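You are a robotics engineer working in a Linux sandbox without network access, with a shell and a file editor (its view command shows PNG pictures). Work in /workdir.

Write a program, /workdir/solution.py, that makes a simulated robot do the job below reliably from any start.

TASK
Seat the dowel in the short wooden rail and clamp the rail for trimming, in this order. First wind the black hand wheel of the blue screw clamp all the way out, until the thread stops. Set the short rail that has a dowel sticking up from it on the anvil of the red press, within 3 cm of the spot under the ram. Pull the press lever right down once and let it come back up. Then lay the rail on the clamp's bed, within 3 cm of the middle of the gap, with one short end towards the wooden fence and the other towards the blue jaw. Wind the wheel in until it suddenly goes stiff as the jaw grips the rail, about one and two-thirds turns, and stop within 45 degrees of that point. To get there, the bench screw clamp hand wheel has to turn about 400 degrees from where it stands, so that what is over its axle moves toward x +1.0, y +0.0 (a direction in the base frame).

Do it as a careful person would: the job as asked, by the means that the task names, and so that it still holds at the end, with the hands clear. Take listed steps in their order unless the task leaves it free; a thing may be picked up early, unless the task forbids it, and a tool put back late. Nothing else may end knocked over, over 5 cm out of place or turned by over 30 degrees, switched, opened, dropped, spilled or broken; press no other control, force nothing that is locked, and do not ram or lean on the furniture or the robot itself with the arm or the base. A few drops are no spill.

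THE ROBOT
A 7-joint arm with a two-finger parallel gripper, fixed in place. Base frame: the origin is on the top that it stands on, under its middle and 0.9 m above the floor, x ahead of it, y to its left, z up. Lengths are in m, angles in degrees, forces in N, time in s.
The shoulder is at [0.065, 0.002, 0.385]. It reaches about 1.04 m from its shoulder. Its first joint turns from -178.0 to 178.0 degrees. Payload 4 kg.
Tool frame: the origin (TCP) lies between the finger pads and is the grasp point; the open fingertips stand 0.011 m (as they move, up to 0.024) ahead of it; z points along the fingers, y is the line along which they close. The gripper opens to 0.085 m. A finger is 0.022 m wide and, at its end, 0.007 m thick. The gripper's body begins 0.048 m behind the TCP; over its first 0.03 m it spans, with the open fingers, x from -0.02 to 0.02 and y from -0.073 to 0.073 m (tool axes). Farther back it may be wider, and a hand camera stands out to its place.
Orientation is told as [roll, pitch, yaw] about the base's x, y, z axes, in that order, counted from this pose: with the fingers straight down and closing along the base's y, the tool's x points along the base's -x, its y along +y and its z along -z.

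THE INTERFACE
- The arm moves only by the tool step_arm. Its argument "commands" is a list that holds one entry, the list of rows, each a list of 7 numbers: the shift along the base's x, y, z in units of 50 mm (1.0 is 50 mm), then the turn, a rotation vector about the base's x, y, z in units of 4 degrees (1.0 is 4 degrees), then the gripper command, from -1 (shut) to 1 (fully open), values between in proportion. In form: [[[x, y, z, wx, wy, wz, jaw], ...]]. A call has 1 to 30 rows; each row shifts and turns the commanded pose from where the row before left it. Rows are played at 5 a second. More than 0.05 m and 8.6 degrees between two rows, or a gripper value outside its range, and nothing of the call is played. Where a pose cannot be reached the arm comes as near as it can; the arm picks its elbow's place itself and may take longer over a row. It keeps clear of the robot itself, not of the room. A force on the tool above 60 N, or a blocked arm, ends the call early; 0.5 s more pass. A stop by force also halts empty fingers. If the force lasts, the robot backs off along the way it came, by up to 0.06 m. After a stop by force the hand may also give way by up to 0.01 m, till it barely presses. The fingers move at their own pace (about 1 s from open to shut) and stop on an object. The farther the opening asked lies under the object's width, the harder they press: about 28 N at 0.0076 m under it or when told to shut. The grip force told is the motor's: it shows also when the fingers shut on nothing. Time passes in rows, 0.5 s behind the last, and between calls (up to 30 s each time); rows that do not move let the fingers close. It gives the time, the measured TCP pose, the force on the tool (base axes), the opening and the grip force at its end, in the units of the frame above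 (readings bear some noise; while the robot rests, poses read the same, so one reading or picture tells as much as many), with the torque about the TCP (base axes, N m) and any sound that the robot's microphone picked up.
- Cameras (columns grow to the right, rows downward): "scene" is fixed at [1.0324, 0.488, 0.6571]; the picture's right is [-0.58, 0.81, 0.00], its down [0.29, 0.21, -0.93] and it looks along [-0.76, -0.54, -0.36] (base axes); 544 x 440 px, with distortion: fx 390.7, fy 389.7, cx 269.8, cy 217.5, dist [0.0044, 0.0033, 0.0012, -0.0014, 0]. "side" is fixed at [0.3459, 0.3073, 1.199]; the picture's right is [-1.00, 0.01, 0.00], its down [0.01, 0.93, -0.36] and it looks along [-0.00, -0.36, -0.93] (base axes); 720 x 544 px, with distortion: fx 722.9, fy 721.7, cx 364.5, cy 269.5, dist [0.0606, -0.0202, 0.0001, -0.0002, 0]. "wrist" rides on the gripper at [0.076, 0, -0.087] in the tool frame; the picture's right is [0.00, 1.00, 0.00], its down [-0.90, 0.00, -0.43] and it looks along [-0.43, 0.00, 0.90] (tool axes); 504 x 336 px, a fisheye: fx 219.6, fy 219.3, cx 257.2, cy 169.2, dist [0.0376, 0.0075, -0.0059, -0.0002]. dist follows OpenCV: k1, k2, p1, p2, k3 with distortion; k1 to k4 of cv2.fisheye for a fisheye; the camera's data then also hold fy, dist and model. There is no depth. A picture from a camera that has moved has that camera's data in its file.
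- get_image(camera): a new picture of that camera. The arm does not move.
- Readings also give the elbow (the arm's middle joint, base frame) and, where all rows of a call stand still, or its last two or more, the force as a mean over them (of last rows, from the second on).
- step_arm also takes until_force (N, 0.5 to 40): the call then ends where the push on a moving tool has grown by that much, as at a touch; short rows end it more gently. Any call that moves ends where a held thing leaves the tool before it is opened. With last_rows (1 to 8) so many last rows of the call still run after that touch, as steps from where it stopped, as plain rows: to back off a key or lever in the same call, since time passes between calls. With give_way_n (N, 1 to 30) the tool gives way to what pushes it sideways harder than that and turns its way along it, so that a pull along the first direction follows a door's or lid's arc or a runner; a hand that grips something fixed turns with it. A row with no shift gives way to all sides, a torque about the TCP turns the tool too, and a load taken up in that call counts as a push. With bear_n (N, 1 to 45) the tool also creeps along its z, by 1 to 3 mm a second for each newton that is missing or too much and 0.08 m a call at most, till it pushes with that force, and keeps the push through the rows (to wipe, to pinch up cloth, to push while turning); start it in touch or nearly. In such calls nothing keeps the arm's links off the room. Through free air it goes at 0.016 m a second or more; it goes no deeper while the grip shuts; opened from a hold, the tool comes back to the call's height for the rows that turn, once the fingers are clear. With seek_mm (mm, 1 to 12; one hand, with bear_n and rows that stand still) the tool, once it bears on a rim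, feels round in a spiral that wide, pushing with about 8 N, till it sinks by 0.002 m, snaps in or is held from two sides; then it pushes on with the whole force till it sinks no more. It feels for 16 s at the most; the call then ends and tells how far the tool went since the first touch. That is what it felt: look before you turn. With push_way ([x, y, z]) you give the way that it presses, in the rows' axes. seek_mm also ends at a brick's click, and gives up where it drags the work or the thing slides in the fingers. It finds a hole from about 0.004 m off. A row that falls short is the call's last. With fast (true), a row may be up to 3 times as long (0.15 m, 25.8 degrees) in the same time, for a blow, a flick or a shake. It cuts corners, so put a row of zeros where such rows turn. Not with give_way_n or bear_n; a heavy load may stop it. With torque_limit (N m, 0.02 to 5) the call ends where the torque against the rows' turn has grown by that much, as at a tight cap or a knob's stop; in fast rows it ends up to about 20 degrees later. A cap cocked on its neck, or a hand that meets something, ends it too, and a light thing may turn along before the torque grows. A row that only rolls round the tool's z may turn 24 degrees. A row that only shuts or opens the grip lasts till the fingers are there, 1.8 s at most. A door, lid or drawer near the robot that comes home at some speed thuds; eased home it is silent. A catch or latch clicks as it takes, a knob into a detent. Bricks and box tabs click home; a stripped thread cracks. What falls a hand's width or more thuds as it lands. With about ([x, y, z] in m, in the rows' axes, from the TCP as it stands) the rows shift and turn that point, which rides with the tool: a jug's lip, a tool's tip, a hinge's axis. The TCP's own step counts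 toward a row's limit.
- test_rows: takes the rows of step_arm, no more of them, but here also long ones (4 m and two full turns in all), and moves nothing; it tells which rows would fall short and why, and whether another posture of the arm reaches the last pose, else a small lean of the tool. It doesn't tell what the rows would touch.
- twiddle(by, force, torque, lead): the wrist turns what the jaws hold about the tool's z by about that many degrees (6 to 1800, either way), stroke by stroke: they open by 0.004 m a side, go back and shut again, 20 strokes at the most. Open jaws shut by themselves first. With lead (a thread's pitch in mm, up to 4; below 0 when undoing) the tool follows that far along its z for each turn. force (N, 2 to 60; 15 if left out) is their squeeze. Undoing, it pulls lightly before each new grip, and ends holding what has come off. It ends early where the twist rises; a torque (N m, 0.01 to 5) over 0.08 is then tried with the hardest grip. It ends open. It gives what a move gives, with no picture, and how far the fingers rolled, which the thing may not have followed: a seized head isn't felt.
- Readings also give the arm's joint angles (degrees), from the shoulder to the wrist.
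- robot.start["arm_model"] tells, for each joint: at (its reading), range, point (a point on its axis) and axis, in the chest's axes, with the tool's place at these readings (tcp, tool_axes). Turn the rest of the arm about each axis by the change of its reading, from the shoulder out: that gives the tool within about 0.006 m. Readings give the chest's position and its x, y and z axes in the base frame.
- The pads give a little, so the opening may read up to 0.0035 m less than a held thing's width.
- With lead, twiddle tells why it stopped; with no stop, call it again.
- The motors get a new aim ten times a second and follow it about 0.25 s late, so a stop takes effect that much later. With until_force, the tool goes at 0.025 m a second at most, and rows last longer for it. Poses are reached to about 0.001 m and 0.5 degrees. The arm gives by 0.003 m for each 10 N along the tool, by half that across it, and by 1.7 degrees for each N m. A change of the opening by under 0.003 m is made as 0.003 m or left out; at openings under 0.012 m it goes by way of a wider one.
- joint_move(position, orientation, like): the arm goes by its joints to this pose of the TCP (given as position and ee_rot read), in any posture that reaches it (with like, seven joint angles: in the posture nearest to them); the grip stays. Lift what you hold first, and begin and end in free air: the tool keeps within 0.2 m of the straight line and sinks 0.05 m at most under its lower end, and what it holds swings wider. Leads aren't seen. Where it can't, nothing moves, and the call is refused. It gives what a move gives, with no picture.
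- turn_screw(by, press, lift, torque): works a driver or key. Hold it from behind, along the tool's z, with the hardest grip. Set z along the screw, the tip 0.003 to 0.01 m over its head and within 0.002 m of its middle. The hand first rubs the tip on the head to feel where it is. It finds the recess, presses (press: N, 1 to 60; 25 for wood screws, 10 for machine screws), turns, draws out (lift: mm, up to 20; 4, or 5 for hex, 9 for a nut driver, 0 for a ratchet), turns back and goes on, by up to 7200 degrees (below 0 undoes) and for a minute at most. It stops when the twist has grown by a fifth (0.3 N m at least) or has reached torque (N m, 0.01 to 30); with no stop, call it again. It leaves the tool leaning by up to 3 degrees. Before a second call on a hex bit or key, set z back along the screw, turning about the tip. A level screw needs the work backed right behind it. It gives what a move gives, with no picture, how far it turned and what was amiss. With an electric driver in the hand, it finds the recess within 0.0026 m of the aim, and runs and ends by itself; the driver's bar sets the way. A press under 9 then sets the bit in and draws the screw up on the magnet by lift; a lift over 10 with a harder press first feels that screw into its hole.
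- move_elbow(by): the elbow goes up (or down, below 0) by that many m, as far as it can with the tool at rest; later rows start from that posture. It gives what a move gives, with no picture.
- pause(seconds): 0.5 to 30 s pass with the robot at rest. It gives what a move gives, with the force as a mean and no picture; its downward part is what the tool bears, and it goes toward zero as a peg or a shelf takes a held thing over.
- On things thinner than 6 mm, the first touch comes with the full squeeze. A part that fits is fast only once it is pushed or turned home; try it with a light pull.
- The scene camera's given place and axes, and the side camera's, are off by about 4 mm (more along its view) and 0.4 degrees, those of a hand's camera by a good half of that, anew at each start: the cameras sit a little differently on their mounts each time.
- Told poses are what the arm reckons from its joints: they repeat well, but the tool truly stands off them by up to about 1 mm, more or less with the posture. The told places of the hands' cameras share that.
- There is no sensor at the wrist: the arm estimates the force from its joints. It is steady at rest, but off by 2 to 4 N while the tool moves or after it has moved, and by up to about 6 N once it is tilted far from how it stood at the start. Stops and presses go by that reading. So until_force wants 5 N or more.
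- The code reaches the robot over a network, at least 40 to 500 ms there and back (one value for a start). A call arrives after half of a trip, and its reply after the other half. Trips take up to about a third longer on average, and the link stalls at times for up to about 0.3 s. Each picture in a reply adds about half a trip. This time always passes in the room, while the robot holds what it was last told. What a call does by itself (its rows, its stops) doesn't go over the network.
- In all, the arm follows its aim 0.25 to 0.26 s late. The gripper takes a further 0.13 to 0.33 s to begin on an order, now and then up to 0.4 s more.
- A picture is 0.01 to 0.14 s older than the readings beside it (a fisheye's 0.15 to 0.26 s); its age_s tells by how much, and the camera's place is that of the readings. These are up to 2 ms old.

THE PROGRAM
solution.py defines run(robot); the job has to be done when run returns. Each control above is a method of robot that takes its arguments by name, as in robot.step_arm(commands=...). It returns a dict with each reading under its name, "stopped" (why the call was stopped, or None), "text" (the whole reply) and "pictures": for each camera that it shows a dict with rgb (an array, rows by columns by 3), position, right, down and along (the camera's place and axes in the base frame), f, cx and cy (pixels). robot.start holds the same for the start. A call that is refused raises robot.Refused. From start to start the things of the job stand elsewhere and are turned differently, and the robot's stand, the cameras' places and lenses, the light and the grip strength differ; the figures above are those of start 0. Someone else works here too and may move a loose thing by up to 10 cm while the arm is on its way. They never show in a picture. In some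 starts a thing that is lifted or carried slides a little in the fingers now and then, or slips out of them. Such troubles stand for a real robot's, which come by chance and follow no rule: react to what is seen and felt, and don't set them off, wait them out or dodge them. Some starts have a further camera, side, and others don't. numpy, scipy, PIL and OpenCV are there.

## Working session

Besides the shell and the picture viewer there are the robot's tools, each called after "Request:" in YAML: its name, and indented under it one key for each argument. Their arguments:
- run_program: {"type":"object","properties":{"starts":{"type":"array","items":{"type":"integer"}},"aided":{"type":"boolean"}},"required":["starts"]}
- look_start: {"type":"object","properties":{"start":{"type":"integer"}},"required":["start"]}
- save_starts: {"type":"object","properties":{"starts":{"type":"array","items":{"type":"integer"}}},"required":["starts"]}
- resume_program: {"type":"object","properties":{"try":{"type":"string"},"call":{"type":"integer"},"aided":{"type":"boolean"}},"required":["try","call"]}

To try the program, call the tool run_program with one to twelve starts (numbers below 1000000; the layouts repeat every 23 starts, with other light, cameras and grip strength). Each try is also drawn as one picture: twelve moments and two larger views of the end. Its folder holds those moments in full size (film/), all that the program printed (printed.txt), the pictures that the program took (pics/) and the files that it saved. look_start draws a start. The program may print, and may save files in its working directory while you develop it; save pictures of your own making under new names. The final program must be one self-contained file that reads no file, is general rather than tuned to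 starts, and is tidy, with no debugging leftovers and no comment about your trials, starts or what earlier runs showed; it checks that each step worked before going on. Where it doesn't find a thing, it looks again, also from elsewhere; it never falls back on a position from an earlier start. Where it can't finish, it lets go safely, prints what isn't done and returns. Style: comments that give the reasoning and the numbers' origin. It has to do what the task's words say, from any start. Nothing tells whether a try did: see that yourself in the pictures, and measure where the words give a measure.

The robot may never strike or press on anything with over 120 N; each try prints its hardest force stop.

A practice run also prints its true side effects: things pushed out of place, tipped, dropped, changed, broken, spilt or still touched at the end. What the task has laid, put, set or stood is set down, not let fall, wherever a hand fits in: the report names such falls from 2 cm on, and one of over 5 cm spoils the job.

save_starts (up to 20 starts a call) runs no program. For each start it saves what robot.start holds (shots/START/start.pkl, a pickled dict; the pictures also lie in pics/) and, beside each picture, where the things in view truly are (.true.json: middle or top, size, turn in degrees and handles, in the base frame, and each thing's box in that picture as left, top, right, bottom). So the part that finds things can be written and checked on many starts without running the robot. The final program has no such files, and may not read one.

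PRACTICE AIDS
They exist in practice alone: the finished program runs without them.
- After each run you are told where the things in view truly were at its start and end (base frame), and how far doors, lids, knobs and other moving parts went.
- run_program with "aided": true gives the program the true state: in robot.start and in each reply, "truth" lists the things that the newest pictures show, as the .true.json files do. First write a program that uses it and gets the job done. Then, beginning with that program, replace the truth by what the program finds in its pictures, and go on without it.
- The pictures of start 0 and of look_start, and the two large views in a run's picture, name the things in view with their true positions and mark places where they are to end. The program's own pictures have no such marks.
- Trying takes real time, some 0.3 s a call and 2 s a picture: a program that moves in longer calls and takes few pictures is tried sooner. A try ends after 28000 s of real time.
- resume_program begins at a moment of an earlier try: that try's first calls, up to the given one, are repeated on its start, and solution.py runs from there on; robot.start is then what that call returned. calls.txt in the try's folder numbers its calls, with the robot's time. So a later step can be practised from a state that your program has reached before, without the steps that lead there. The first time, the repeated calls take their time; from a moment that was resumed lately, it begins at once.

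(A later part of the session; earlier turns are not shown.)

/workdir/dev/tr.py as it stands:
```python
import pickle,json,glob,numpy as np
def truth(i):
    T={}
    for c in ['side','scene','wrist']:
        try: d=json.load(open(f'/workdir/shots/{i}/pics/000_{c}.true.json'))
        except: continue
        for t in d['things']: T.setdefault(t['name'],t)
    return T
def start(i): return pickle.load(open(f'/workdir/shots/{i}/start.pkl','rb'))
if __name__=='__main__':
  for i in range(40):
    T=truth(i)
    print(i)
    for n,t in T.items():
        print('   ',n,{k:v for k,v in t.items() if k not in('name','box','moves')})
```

View /workdir/dev/m_side0.png

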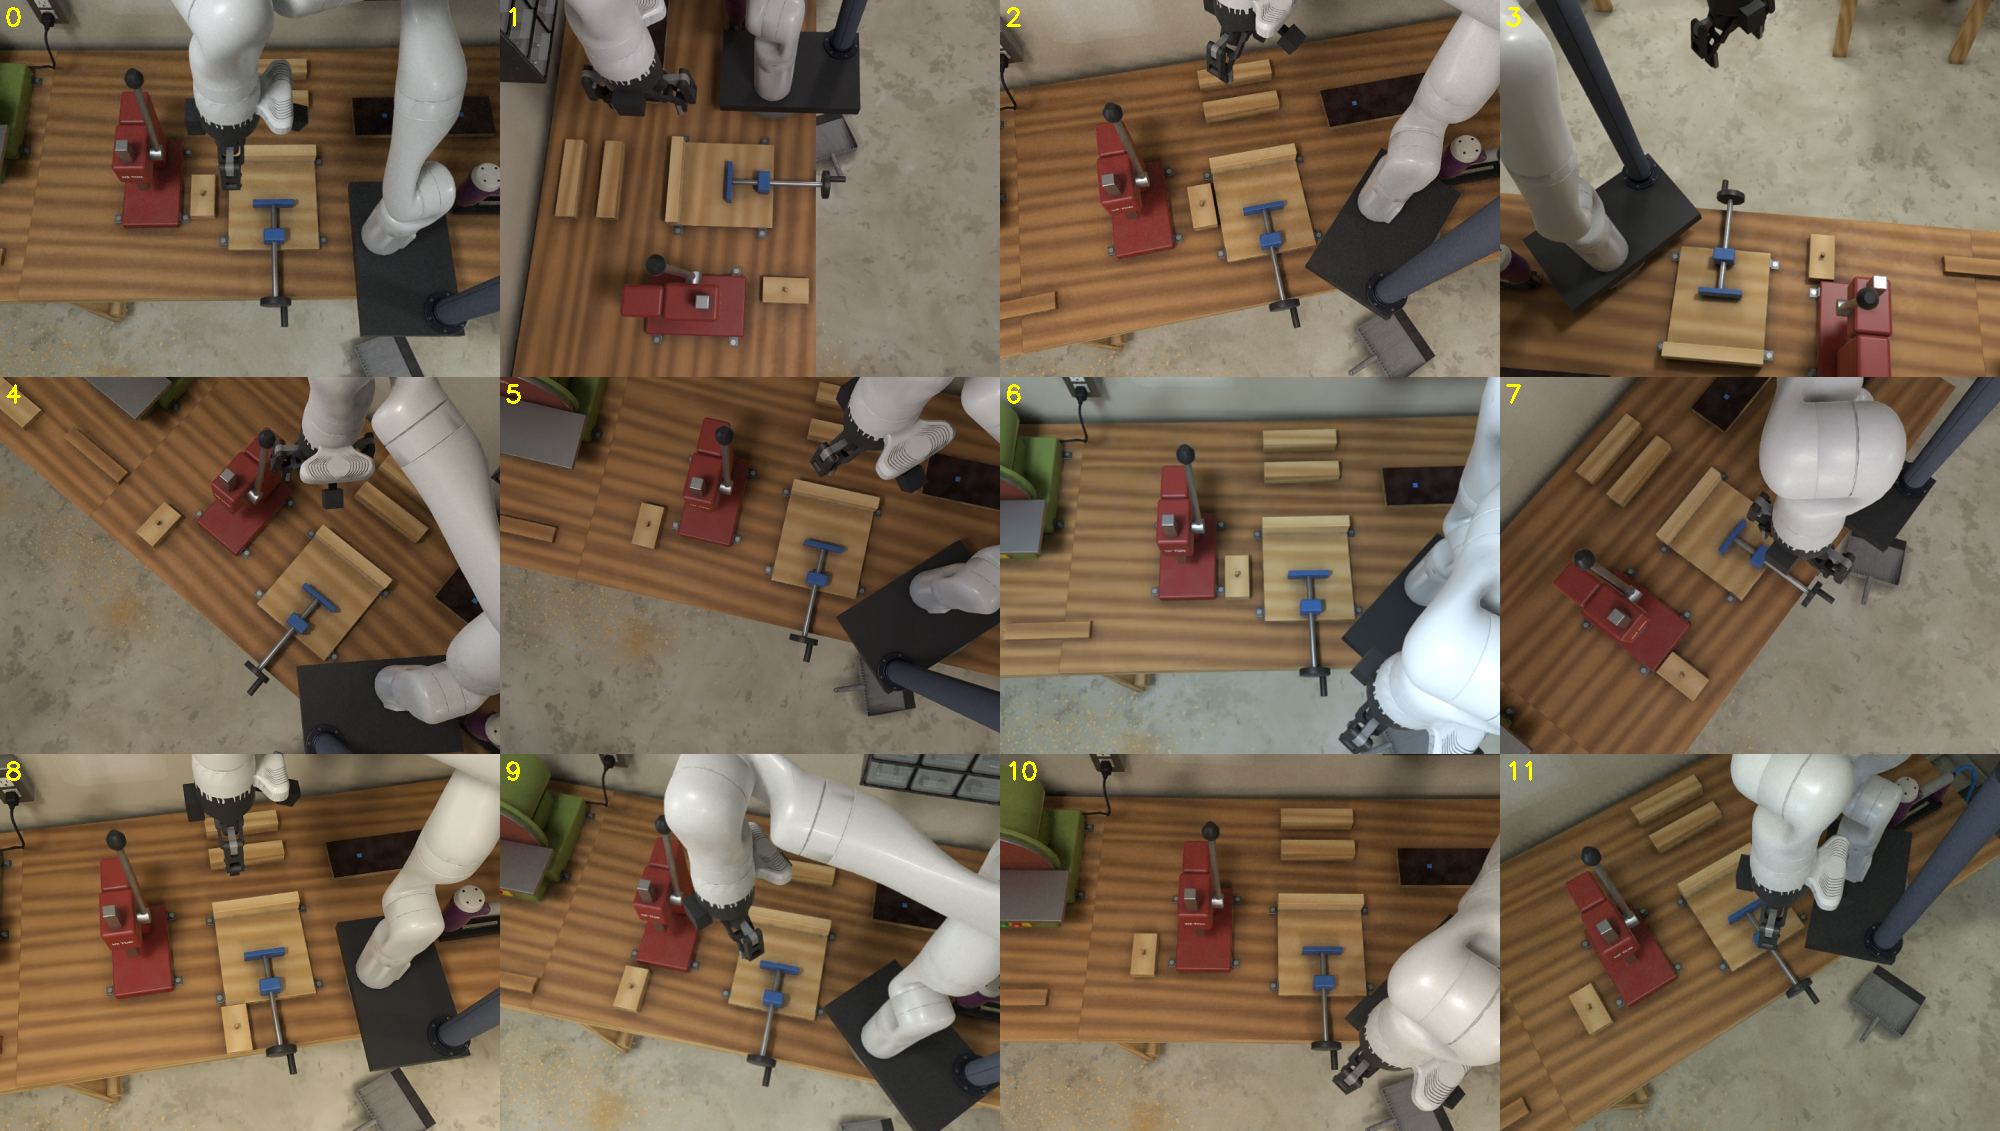

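View /workdir/dev/m_scene0.png

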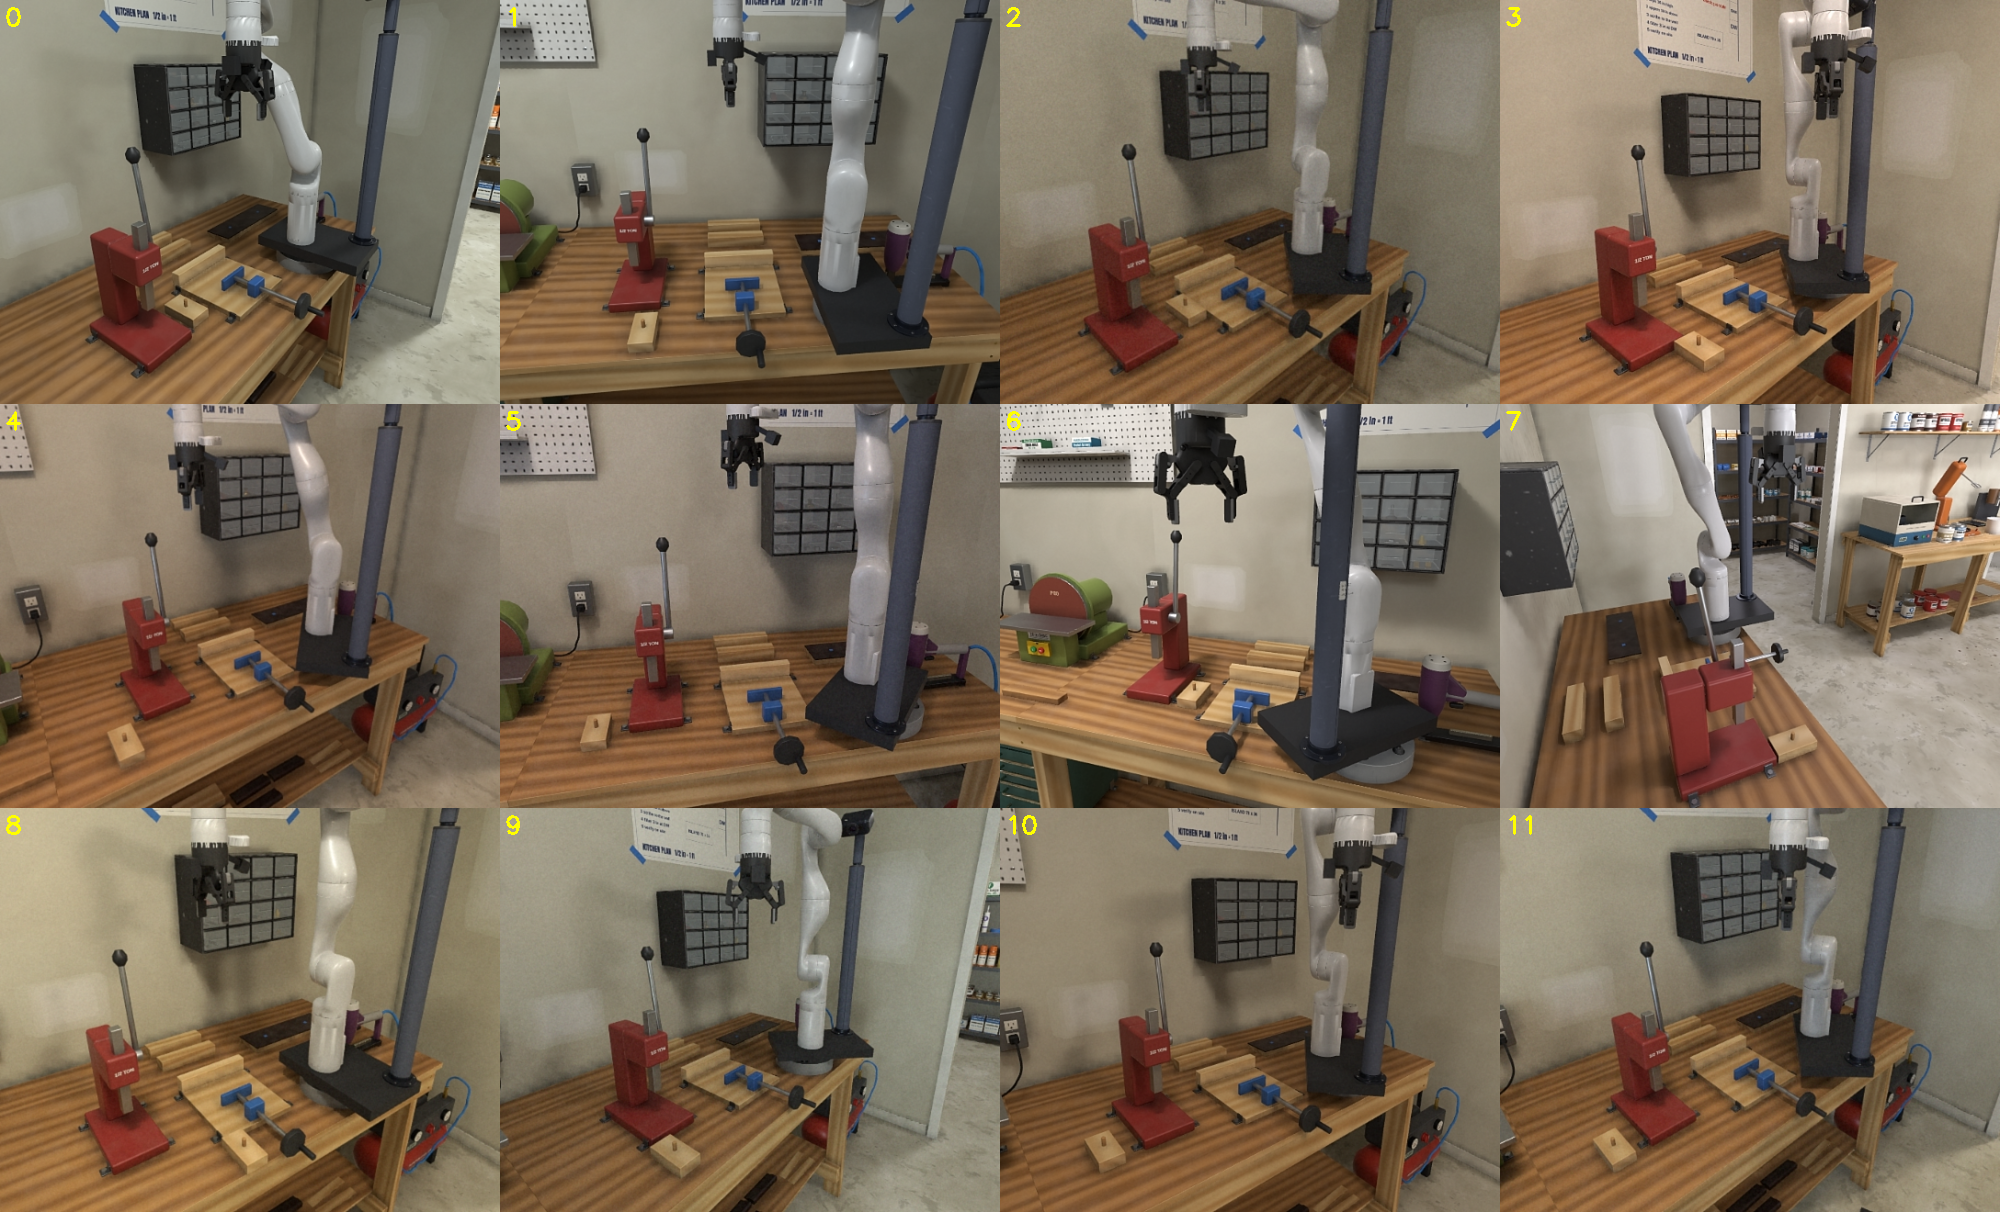

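View /workdir/dev/m_wrist0.png

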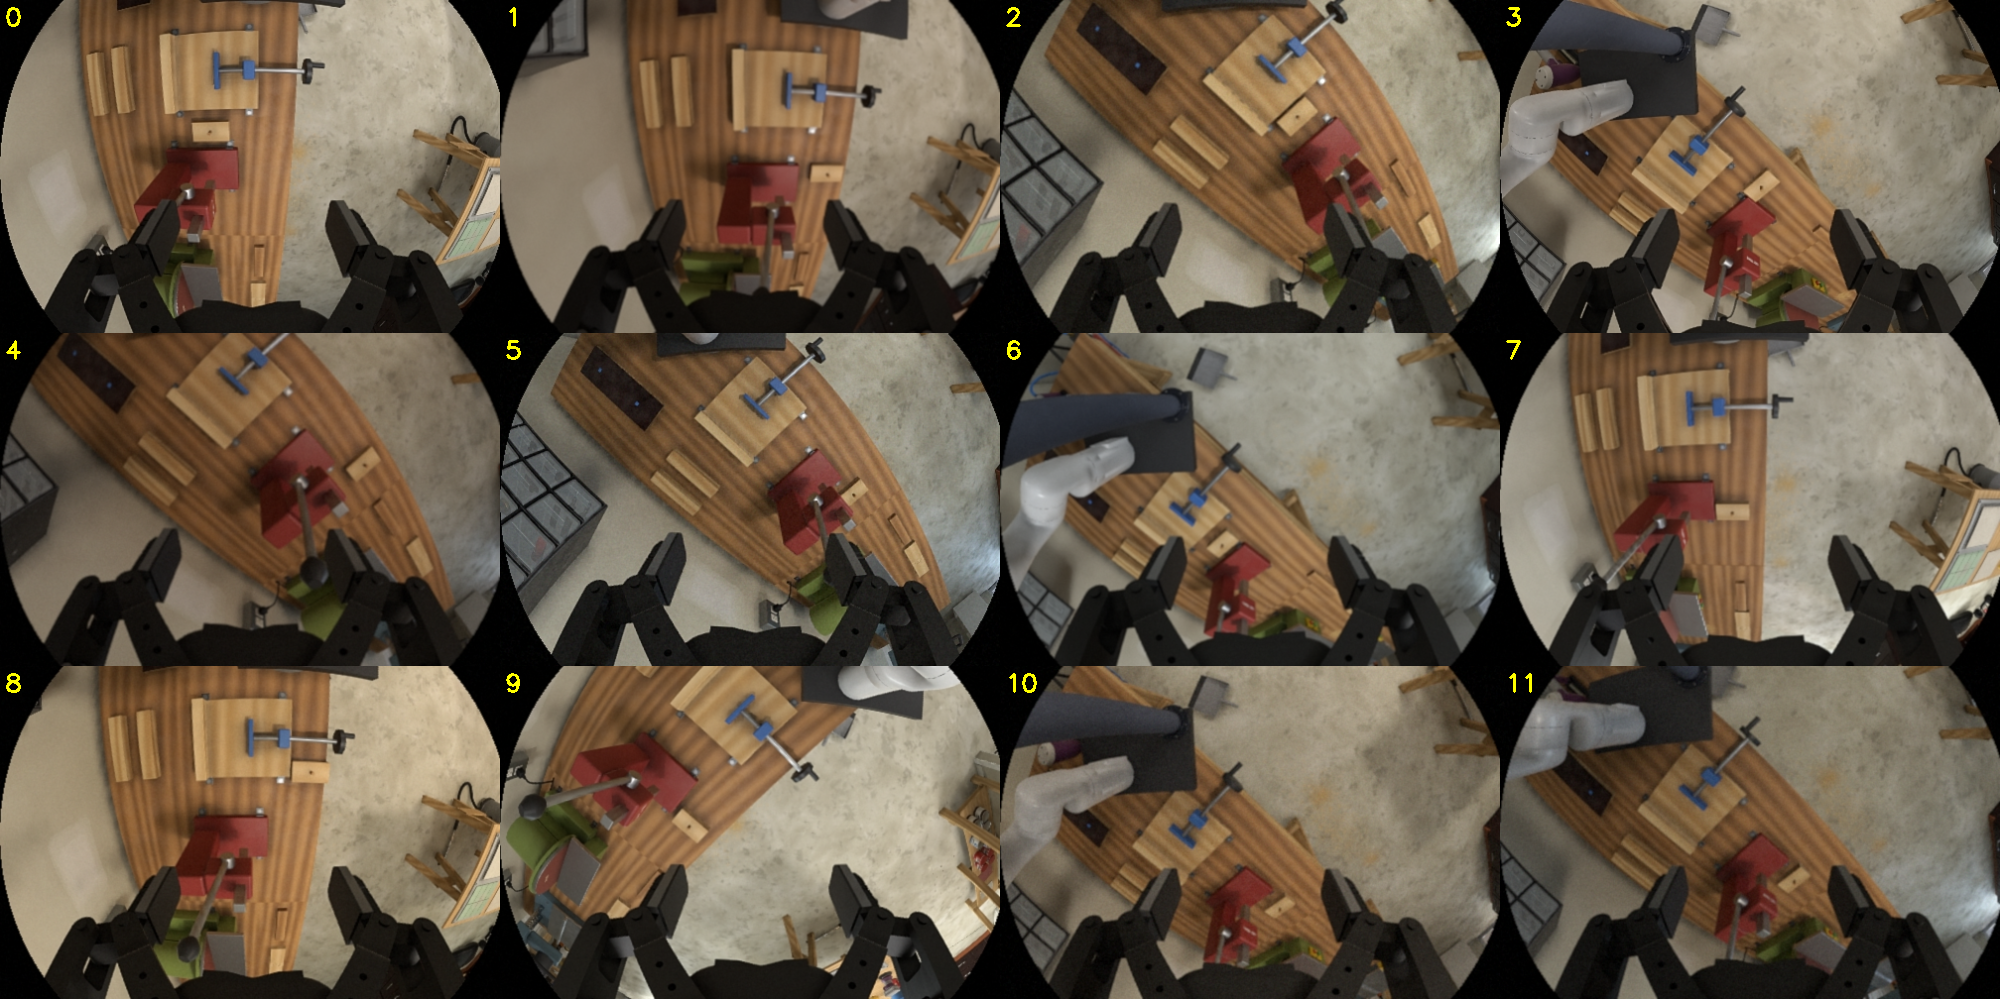

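```bash
cd /workdir/dev; cat > zoom.py <<'E'
import cv2,sys,numpy as np
def crop(path,box,s):
    im=cv2.imread(path); x0,y0,x1,y1=box
    return cv2.resize(im[y0:y1,x0:x1],None,fx=s,fy=s,interpolation=cv2.INTER_CUBIC)
E
python3 -c "
from zoom import *
from tr import *
def c(i,cam,box,s):
    im=start(i)['pictures'][cam]['rgb'][:,:,::-1]; x0,y0,x1,y1=box
    im=(255*(im/255.)**0.7).astype(np.uint8)
    return cv2.resize(im[y0:y1,x0:x1],None,fx=s,fy=s,interpolation=cv2.INTER_CUBIC)
a=np.hstack([c(1,'scene',(190,0,320,130),4),c(6,'scene',(150,0,280,130),4),c(5,'scene',(200,0,330,130),4)])
b=np.hstack([c(1,'scene',(90,220,220,350),4),c(0,'scene',(90,230,220,360),4),c(7,'scene',(160,260,290,390),4)])
cv2.imwrite('z.png',np.vstack([a,b]))
"
```

```text
(no output)
```

View /workdir/dev/z.png

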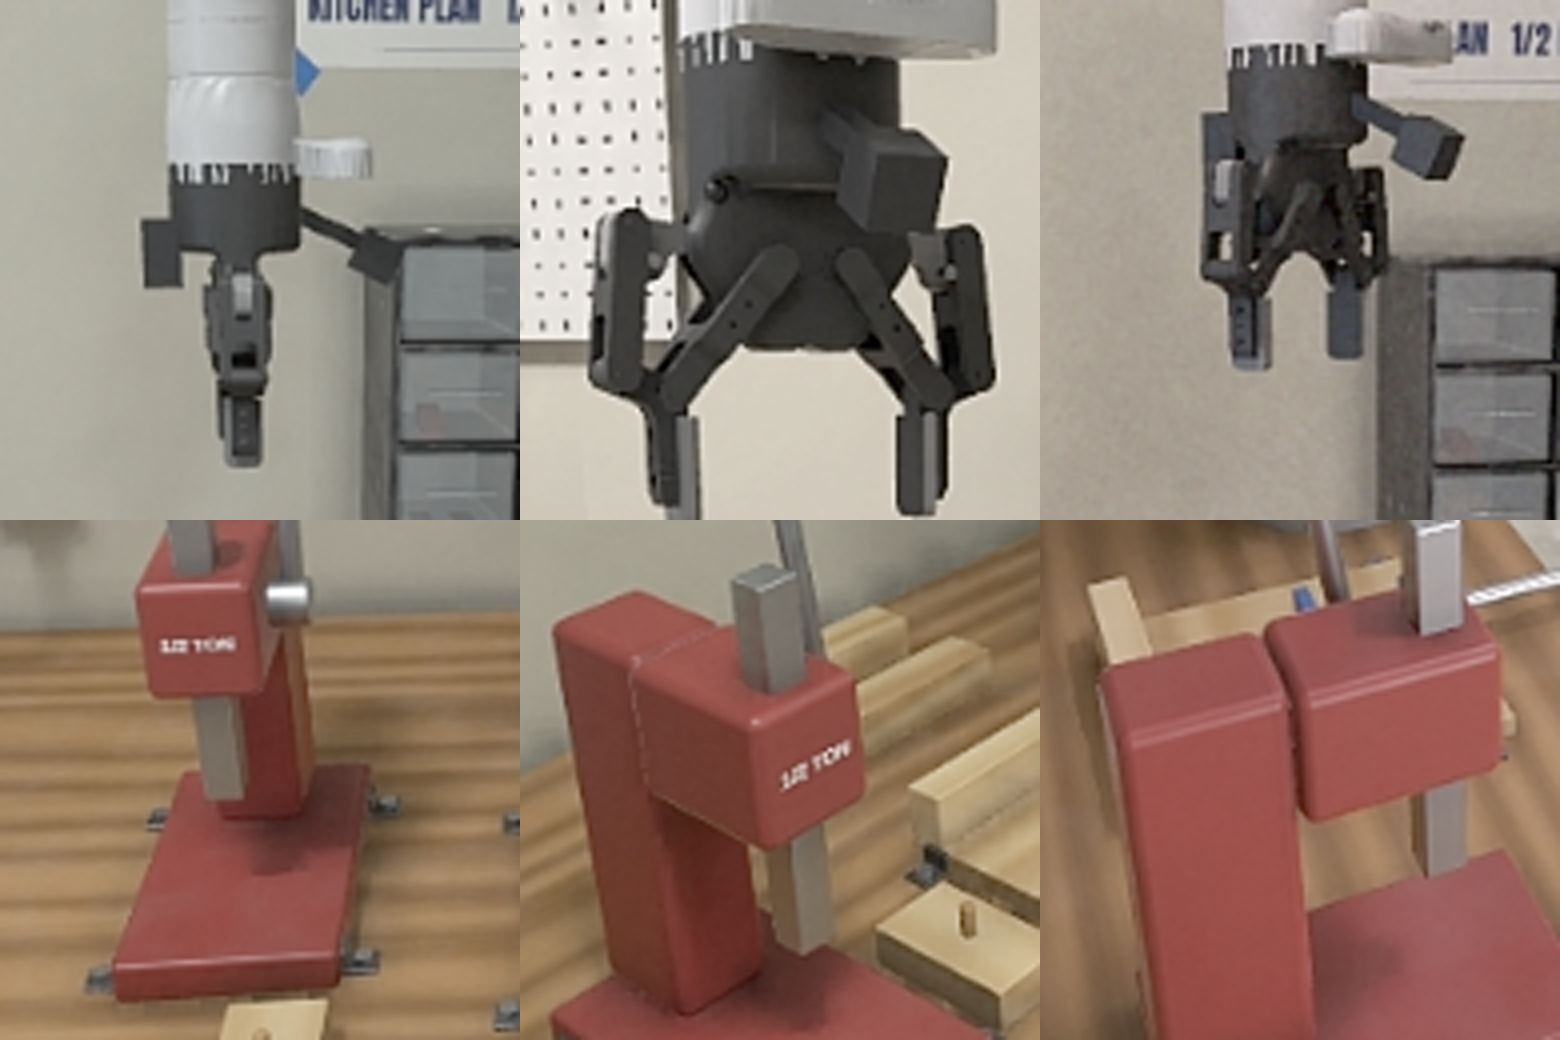

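```bash
cd /workdir; cat > dev/base.py <<'E'
import numpy as np, pickle
from scipy.spatial.transform import Rotation as Rot
R0=np.diag([-1.,1,-1])
def rot_of(r): return Rot.from_euler('xyz',r['ee_rot'],degrees=True).as_matrix()@R0
def eul(R): return Rot.from_matrix(R@R0).as_euler('xyz',degrees=True)
def rz(a): return Rot.from_euler('z',a,degrees=True).as_matrix()
def rx(a): return Rot.from_euler('x',a,degrees=True).as_matrix()
def ry(a): return Rot.from_euler('y',a,degrees=True).as_matrix()
class Arm:
    def __init__(s,robot):
        s.robot=robot; s.r=robot.start; s.jaw=1.0; s.log=[]
    @property
    def p(s): return np.array(s.r['position'],float)
    @property
    def R(s): return rot_of(s.r)
    def rows(s,poses,step=0.04,turn=7.):
        p,R=s.p,s.R; rows=[]
        for q,Q in poses:
            d=np.array(q)-p; w=Rot.from_matrix(Q@R.T).as_rotvec(degrees=True)
            n=max(1,int(np.ceil(max(np.linalg.norm(d)/step,np.linalg.norm(w)/turn))))
            rows+=[[*map(float,d/n/0.05),*map(float,w/n/4),s.jaw]]*n
            p,R=np.array(q),Q
        return rows
    def play(s,rows,**k):
        for i in range(0,len(rows),30):
            s.r=s.robot.step_arm(commands=[rows[i:i+30]],**k)
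            if s.r['stopped']: print('STOP',s.r['stopped']); break
        return s.r
    def go(s,p,R=None,step=0.04,turn=7.,**k):
        R=s.R if R is None else R
        return s.play(s.rows([(p,R)],step,turn),**k)
    def show(s,t=''):
        r=s.r; print(t,r['clock'],r['position'],r['ee_rot'],'F',r['force'],'M',r['moment'],r['grip_width'],r['gripper_force'],r['joint angles'],r['elbow'],r['stopped'])
    def pic(s,cam='wrist'):
        r=s.robot.get_image(camera=cam); s.log.append((cam,r['pictures'][cam],dict(s.r,pictures=None))); return r
    def save(s): pickle.dump(s.log,open('log.pkl','wb'))
E
cat dev/base.py > solution.py; cat >> solution.py <<'E'
def run(robot):
    a=Arm(robot)
    r=a.go([0.33,-0.05,0.40],R0); print(r['text']); print(r.keys(), list(r.get('pictures',{})))
    a.robot.pause(seconds=0.5)
    r=a.pic(); print(r['text'],r.keys())
    a.go([0.33,-0.08,0.2],R0); a.show(); a.pic()
    a.go([0.33,0.12,0.2],R0); a.show(); a.pic()
    a.go([0.33,0.15,0.13],R0); a.show(); a.pic()
    a.go([0.33,0.2,0.25],R0); a.show()
    Q=rx(-45)@rz(-90)@R0
    print(robot.test_rows(commands=[a.rows([([0.3,0.22,0.13],Q)])])['text'])
    a.go([0.3,0.22,0.2],Q); a.show(); a.pic()
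    a.go([0.3,0.21,0.11],Q); a.show(); a.pic(); a.pic('scene'); a.pic('side')
    a.go([0.3,0.22,0.25],Q); a.show()
    a.go([0.5,0.15,0.25],Q); a.show(); a.pic()
    a.go([0.6,0.1,0.2],Q); a.show(); a.pic()
    Q=rx(-70)@rz(-90)@R0
    a.go([0.6,0.05,0.12],Q); a.show(); a.pic(); a.pic('scene'); a.pic('side')
    a.go([0.55,0.08,0.35],Q); a.show(); a.pic()
    a.go([0.42,0.1,0.4],R0); a.show(); a.pic()
    a.go([0.42,-0.12,0.4],R0); a.show(); a.pic()
    a.go([0.42,-0.12,0.25],ry(-25)@R0); a.show(); a.pic()
    a.go([0.42,-0.12,0.4],ry(-50)@R0); a.show(); a.pic()
    a.save()
E
```

```text
(no output)
```

Request:
run_program:
  starts: [0]
  aided: true

```text
start 0: the program ran to its end; ended at 26 s after 36 calls; force stops 0; side effects: screw cabinet drawer10 is still touched; picture: runs/003_start0/film.png
truly, at the start (base frame, m): bench screw clamp hand wheel middle [0.297, 0.142, 0.04], turned to 400.0 degrees (shut 0.0, open 1800.0); rail with a started dowel middle [0.474, -0.128, 0.015], turned 90.0 degrees; press anvil top [0.6, -0.12, 0.03], turned 180.0 degrees; dowel press lever middle [0.551, -0.165, 0.348], turned to -0.0 degrees (shut 0.0, open 100.0); clamp bed top [0.3, -0.165, 0.018], turned 180.0 degrees; dowel press ram middle [0.6, -0.12, 0.22], slid to -0.0 (shut 0.0, open 0.056)
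truly, at the end (base frame, m): bench screw clamp hand wheel middle [0.297, 0.142, 0.04], turned to 400.0 degrees (shut 0.0, open 1800.0); rail with a started dowel middle [0.474, -0.128, 0.015], turned 90.0 degrees; press anvil top [0.6, -0.12, 0.03], turned 180.0 degrees; dowel press lever middle [0.551, -0.165, 0.348], turned to -0.0 degrees (shut 0.0, open 100.0); clamp bed top [0.3, -0.165, 0.018], turned 180.0 degrees; dowel press ram middle [0.6, -0.12, 0.22], slid to -0.0 (shut 0.0, open 0.056); beech dowel middle [0.474, -0.128, 0.037], slid to 0.0 (shut 0.0, open 0.016); bench screw clamp jaw middle [0.3, -0.048, 0.039], slid to 0.0089 (shut 0.0, open 0.04)
truly, parts that move: bench screw clamp hand wheel turns from 0 (shut) to 1800 (open) degrees: 400 at the start, 400 to 400 on the way, 400 at the end; dowel press lever turns from 0 (shut) to 100 (open) degrees: -0 at the start, -0 to -0 on the way, -0 at the end; dowel press ram slides from 0 (shut) to 56 (open) mm: -0 at the start, -0 to -0 on the way, -0 at the end; bench screw clamp jaw slides from 0 (shut) to 40 (open) mm: 8.9 at the start, 8.9 to 8.9 on the way, 8.9 at the end; beech dowel slides from 0 (shut) to 16 (open) mm: 0 at the start, 0 to 0 on the way, 0 at the end
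 0.0853 0.1 [160.5, -38.2, 101.4, 121.9, 45.3, 58.3, 96.3] [0.3052, -0.0729, 0.7189] None
would fall short: row 4, 5, 6, 7, 8, 9, 10, 11, 12, 13, 14, 15 (row 4: joint 1 at its end (1 is at the shoulder); short by 0.003 m and 2.0 degrees; another posture of the arm reaches the last pose)
 11.3 [0.3248, 0.2055, 0.2373] [-6.6, -11.1, -22.3] F [-1.3, -0.8, 0.5] M [0.18, -0.44, 0.14] 0.0853 0.0 [175.3, -53.4, 92.0, 122.0, 62.0, 82.5, 45.2] [0.3941, -0.0149, 0.641] None
 12.2 [0.3264, 0.2058, 0.2376] [-6.3, -11.4, -23.2] F [-1.0, -0.2, 0.1] M [-0.06, -0.26, -0.04] 0.0853 0.0 [175.4, -54.0, 91.5, 122.0, 62.5, 83.4, 43.9] [0.3968, -0.015, 0.637] None
 13.4 [0.3271, 0.2062, 0.238] [-6.4, -11.4, -23.7] F [-0.3, -1.2, -0.5] M [0.09, -0.03, 0.06] 0.0853 0.1 [175.4, -54.0, 91.6, 121.7, 62.3, 83.4, 43.8] [0.3961, -0.015, 0.6379] None
 14.2 [0.3311, 0.2056, 0.2386] [-6.2, -12.0, -24.7] F [-0.5, 0.6, -0.8] M [-0.2, -0.24, 0.02] 0.0853 0.1 [175.3, -54.3, 91.4, 121.4, 62.9, 84.2, 42.8] [0.3979, -0.0161, 0.635] None
 15.3 [0.369, 0.1894, 0.234] [-7.4, -16.3, -32.8] F [-1.2, 0.1, 0.4] M [-0.02, -0.15, 0.26] 0.0853 0.1 [175.3, -54.4, 96.7, 117.6, 65.0, 86.4, 40.0] [0.3978, -0.0152, 0.6351] None
 16.4 [0.3779, 0.1844, 0.2311] [-7.4, -17.9, -34.7] F [-0.6, -0.2, 0.0] M [0.05, -0.01, -0.01] 0.0853 0.0 [175.3, -59.6, 93.1, 117.2, 68.3, 93.0, 35.7] [0.4191, -0.0179, 0.603] None
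 17.5 [0.3805, 0.1826, 0.2328] [-7.6, -18.3, -35.5] F [-0.8, 0.3, -0.1] M [-0.15, -0.13, -0.12] 0.0853 0.1 [175.4, -56.8, 95.9, 116.6, 67.0, 90.2, 37.0] [0.409, -0.016, 0.6201] None
 19.5 [0.4199, 0.0999, 0.4003] [0.4, 0.0, -0.1] F [-0.8, -0.2, -1.1] M [0.08, -0.07, -0.14] 0.0853 0.1 [146.6, -60.2, 61.7, 98.1, 54.1, 109.3, 101.0] [0.3669, -0.1919, 0.5989] None
 22.1 [0.421, -0.1195, 0.4001] [-0.5, 0.0, 0.1] F [0.0, 0.8, 0.1] M [-0.03, -0.1, 0.02] 0.0853 0.2 [109.9, -53.2, 69.6, 97.2, 50.4, 101.9, 142.0] [0.1817, -0.3102, 0.6421] None
STOP stopped in row 4: the arm was blocked (upper arm on something outside); the commanded pose is now the measured one
 23.9 [0.4238, -0.1176, 0.262] [-2.1, -24.1, 2.0] F [0.8, -0.9, 0.8] M [0.26, 0.16, 0.18] 0.0853 0.1 [98.1, -63.8, 72.2, 134.9, 80.9, 71.4, 121.5] [0.122, -0.3701, 0.5761] stopped in row 4: the arm was blocked (upper arm on something outside); the commanded pose is now the measured one
 25.5 [0.4202, -0.1169, 0.3994] [-0.7, -49.6, 0.5] F [0.9, 0.0, 0.8] M [0.23, 0.05, 0.17] 0.0853 0.1 [80.4, -64.0, 44.1, 140.4, 81.2, 66.7, 118.7] [0.0041, -0.3718, 0.5729] None
```

```bash
cd /workdir; ls runs/003_start0 runs/003_start0/*/; head -c 3500 runs/003_start0/printed.txt; head -20 runs/003_start0/calls.txt | cut -c1-300
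```

```text
runs/003_start0:
calls.txt
film
film.png
log.pkl
pics
printed.txt
solution.py

runs/003_start0/film/:
00_0s.png
01_6s.png
02_6s.png
03_12s.png
04_12s.png
05_12s.png
06_12s.png
07_17s.png
08_17s.png
09_22s.png
10_22s.png
11_26s.png

runs/003_start0/pics/:
000_scene.json
000_scene.png
000_side.json
000_side.png
000_wrist.json
000_wrist.png
003_wrist.json
003_wrist.png
005_wrist.json
005_wrist.png
008_wrist.json
008_wrist.png
010_wrist.json
010_wrist.png
014_wrist.json
014_wrist.png
017_wrist.json
017_wrist.png
018_scene.json
018_scene.png
019_side.json
019_side.png
022_wrist.json
022_wrist.png
024_wrist.json
024_wrist.png
026_wrist.json
026_wrist.png
027_scene.json
027_scene.png
028_side.json
028_side.png
030_wrist.json
030_wrist.png
032_wrist.json
032_wrist.png
035_wrist.json
035_wrist.png
037_wrist.json
037_wrist.png
039_wrist.json
039_wrist.png
clock: 1.6
position: [0.33, -0.0498, 0.3996]
ee_rot: [0.0, 0.0, 0.0]
force: [-1.1, -0.5, 0.4]
moment: [0.2, -0.08, 0.05]
grip_width: 0.0853
gripper_force: 0.0
joint angles: [92.5, -35.4, 64.3, 112.6, 31.6, 85.4, 144.0]
elbow: [0.08, -0.239, 0.7309]
joints allow a turn about the tool's z of: [360.0, -70.0]
chest position: [0.0, 0.0, 0.3847]
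chest axes: [[1.0, 0.0, 0.0], [0.0, 1.0, 0.0], [0.0, 0.0, 1.0]]
dict_keys(['stopped', 'text', 'clock', 'position', 'ee_rot', 'force', 'moment', 'grip_width', 'gripper_force', 'joint angles', 'elbow', "joints allow a turn about the tool's z of", 'chest position', 'chest axes', 'truth', 'pictures']) []
taken dict_keys(['stopped', 'text', 'taken', 'truth', 'pictures'])
 4.6 [0.3301, -0.0796, 0.2003] [0.1, 0.1, 0.0] F [-0.4, -0.4, 0.1] M [0.21, -0.21, 0.05] 0.0853 0.1 [107.3, -46.2, 98.0, 134.7, 59.3, 56.1, 130.8] [0.161, -0.282, 0.6811] None
 6.5 [0.3302, 0.1203, 0.1996] [-0.2, -0.1, 0.0] F [0.6, -1.4, 1.0] M [0.33, -0.23, -0.13] 0.0853 0.0 [150.5, -40.8, 105.9, 132.4, 55.3, 50.2, 97.4] [0.3018, -0.1221, 0.707] None
 7.6 [0.3292, 0.1493, 0.1297] [-0.2, 0.1, 0.0] F [-1.0, 0.0, -0.1] M [0.04, -0.23, 0.11] 0.0853 0.0 [165.8, -48.3, 121.7, 133.6, 71.5, 42.2, 81.3] [0.365, -0.062, 0.669] None
 9.3 [0.3306, 0.1998, 0.2504] [0.5, -0.1, 0.0] F [-0.9, 0.0, -0.4] M [0.02, -0.29, -0.08] 0.0853 0.1 [160.5, -38.2, 101.4, 121.9, 45.3, 58.3, 96.3] [0.3052, -0.0729, 0.7189] None
would fall short: row 4, 5, 6, 7, 8, 9, 10, 11, 12, 13, 14, 15 (row 4: joint 1 at its end (1 is at the shoulder); short by 0.003 m and 2.0 degrees; another posture of the arm reaches the last pose)
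 11.3 [0.3248, 0.2055, 0.2373] [-6.6, -11.1, -22.3] F [-1.3, -0.8, 0.5] M [0.18, -0.44, 0.14] 0.0853 0.0 [175.3, -53.4, 92.0, 122.0, 62.0, 82.5, 45.2] [0.3941, -0.0149, 0.641] None
 12.2 [0.3264, 0.2058, 0.2376] [-6.3, -11.4, -23.2] F [-1.0, -0.2, 0.1] M [-0.06, -0.26, -0.04] 0.0853 0.0 [175.4, -54.0, 91.5, 122.0, 62.5, 83.4, 43.9] [0.3968, -0.015, 0.637] None
 13.4 [0.3271, 0.2062, 0.238] [-6.4, -11.4, -23.7] F [-0.3, -1.2, -0.5] M [0.09, -0.03, 0.06] 0.0853 0.1 [175.4, -54.0, 91.6, 121.7, 62.3, 83.4, 43.8] [0.3961, -0.015, 0.6379] None
 14.2 [0.3311, 0.2056, 0.2386] [-6.2, -12.0, -24.7] F [-0.5, 0.6, -0.8] M [-0.2, -0.24, 0.02] 0.0853 0.1 [175.3, -54.3, 91.4, 121.4, 62.9, 84.2, 42.8] [0.3979, -0.0161, 0.635] None
 15.3 [0.369, 0.1894, 0.234] [-7.4, -16.3, -32.8] F [-1.2, 0.1, 0.4] M [-0.02, -0.15, 0.26] 0.0853 0.1 [175.3, -54.4, 96.7, 117.6, 65.0, 86.4, 40.0] [0.3978, -0.0152, 0.6351] None
 16.4 [0.3779, 0.1844, 0.2311] [-7.4, -17.9, -34.7] F [-0.6, -0.2, 0.0] M [0.05, -0.01, -0.01] 0.0853 0.0 [175.3, -59.6, 93.1, 117.2, 68.3, 93.0, 35.7] [0.4191, -0.0179, 0.603] None
 17.5 [0.3805, 0.1826, 0.2328] [-7.6, -18.3, -35.5] F [-0.8, 0.3, -0.1] M [-0.15, -0.13, -0.12] 0.0853 0.1 [175.4, -56.8, 95.9, 116.6, 67.0, 90.2, 37.0] [0.409, -0.016, 0.6201] None
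 19.5 [0.4199, 0.0999, 0.4003] [0.4, 0.0, -0.1] F [-0.8, -0.2, -1.1] M [0.08, -0.07, -0.14] 0.0853 0.1 [146.6, -60.2, 61.7, 98.1, 54.1, 109.3, 101.0] [0.3669, -0.1919, 0.5989] None
 22.1 [0.421, -0.1195, 0.4001] [-0.5, 0.0, 0.1] F [0.0, 0.8, 0.1] M [-0.03, -0.1, 0.02] 0.0853 0.2 [109.9, -53.2, 69.6, 97.2, 50.4, 101.9, 142.0] [0.1817, -0.3102, 0.6421] None
STOP stopped in row 4: the arm was blocked (upper arm on something outside); the commanded pose is now the measured one
 23.9 [0.4238, -0.1176, 0.262] [-2.1, -24.1, 2.0] F [0.8, -0.9, 0.8] M [0.26, 0.16, 0.18] 0.0853 0.1 [98.1, -63.8, 72.2, 134.9, 80.9, 711 1.6 s step_arm
2 2.7 s pause
3 2.8 s get_image
4 4.6 s step_arm
5 4.7 s get_image
6 6.5 s step_arm
7 6.6 s get_image
8 7.6 s step_arm
9 7.7 s get_image
10 9.3 s step_arm
11 9.4 s test_rows
12 11.3 s step_arm
13 11.4 s get_image
14 12.2 s step_arm
15 12.3 s get_image
16 12.4 s get_image
17 12.6 s get_image
18 13.4 s step_arm
19 14.2 s step_arm
20 14.3 s get_image
```

View /workdir/runs/003_start0/film.png

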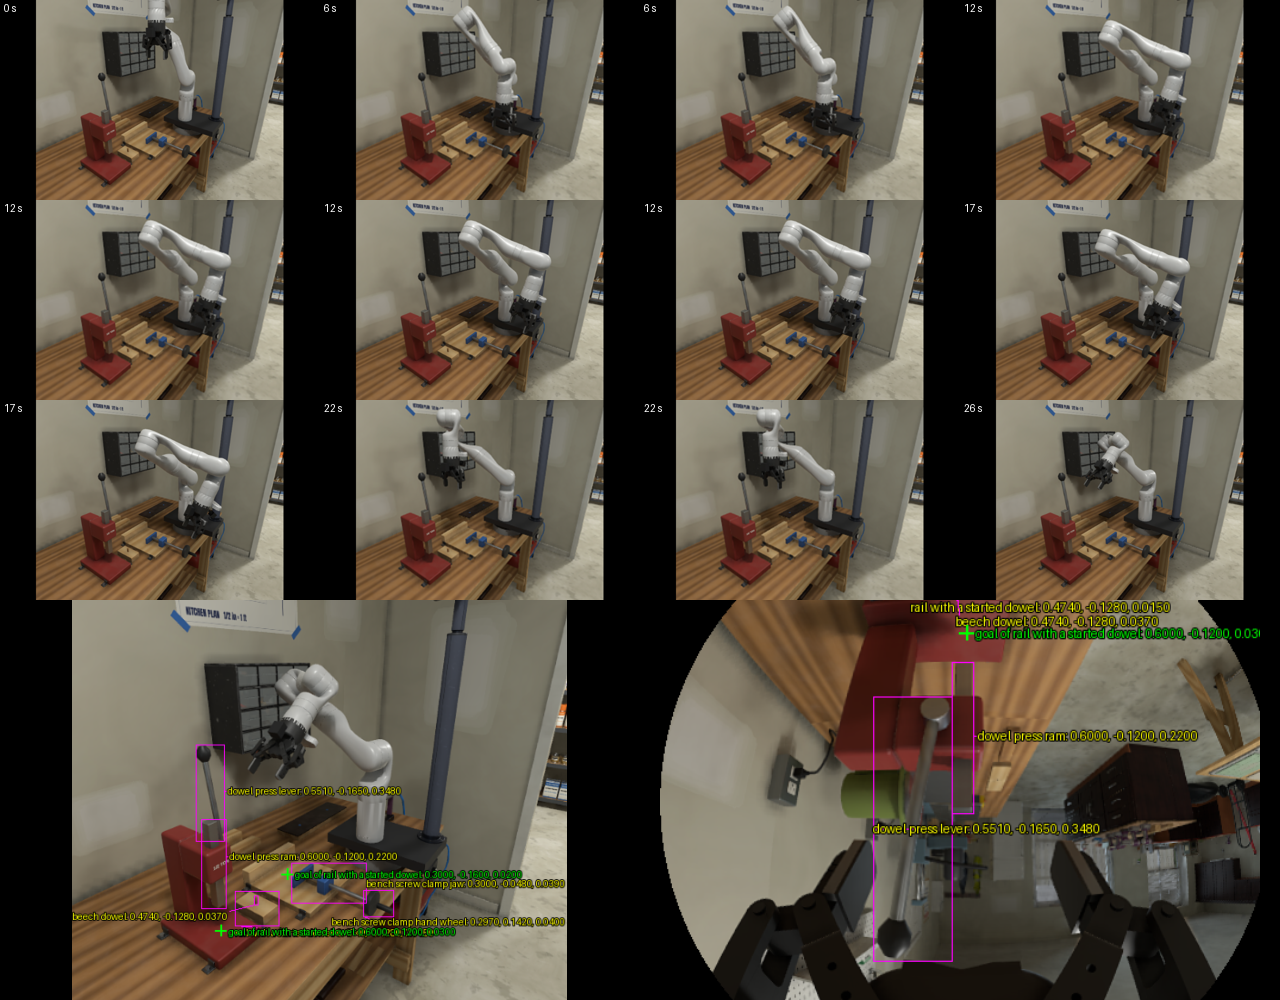

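```bash
cd /workdir/dev; python3 -c "
import cv2,numpy as np
d='../runs/003_start0/pics/'
ims=[cv2.resize(cv2.imread(d+n+'_wrist.png'),None,fx=2,fy=2,interpolation=cv2.INTER_CUBIC) for n in ['005','010','035','037']]
cv2.imwrite('z.png',np.vstack([np.hstack(ims[:2]),np.hstack(ims[2:])]))
"
cat > kin.py <<'E'
import numpy as np
from scipy.spatial.transform import Rotation as Rot
from tr import *
def zero(i):
    s=start(i); m=s['arm_model']
    P=np.array(m['point']+[m['tcp']])+np.array(s['chest position']); A=np.array(m['axis']); T=np.array(m['tool_axes'])
    for j in range(7):
        R=Rot.from_rotvec(-np.radians(m['at'][j])*A[j]/np.linalg.norm(A[j])).as_matrix()
        P[j+1:]=(P[j+1:]-P[j])@R.T+P[j]; A[j+1:]=A[j+1:]@R.T; T=T@R.T
    return P,A,T
if __name__=='__main__':
    np.set_printoptions(precision=4,suppress=True)
    for i in (0,3): 
        for x in zero(i): print(x)
E
python3 kin.py
```

```text
[[ 0.06    0.      0.2564]
 [ 0.06   -0.0053  0.3847]
 [ 0.06   -0.0117  0.5951]
 [ 0.06   -0.0053  0.8055]
 [ 0.06    0.0011  1.014 ]
 [ 0.06    0.0012  1.1199]
 [ 0.0599  0.0014  1.2874]
 [ 0.0599  0.0014  1.4294]]
[[ 0.      0.      1.    ]
 [-0.0001  1.      0.    ]
 [ 0.      0.     -1.    ]
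 [ 0.      1.      0.0001]
 [ 0.      0.0001 -1.    ]
 [ 0.0001  1.0001  0.    ]
 [-0.      0.0001 -1.    ]]
[[-1.     -0.0001  0.    ]
 [ 0.0001 -1.     -0.0001]
 [ 0.     -0.0001  1.    ]]
[[ 0.0598  0.0001  0.2566]
 [ 0.0599 -0.0053  0.3849]
 [ 0.0598 -0.0116  0.5953]
 [ 0.0597 -0.0053  0.8057]
 [ 0.0597  0.0011  1.0141]
 [ 0.0597  0.0013  1.12  ]
 [ 0.0596  0.0015  1.2874]
 [ 0.0596  0.0016  1.4295]]
[[ 0.      0.      1.    ]
 [ 0.0001  1.      0.    ]
 [ 0.0001 -0.0001 -1.    ]
 [ 0.0002  1.     -0.    ]
 [ 0.0001 -0.     -1.    ]
 [ 0.0002  1.     -0.0001]
 [ 0.0001 -0.0001 -1.    ]]
[[-1.      0.0002 -0.0001]
 [-0.0002 -1.      0.0001]
 [-0.0001  0.0001  1.    ]]
```

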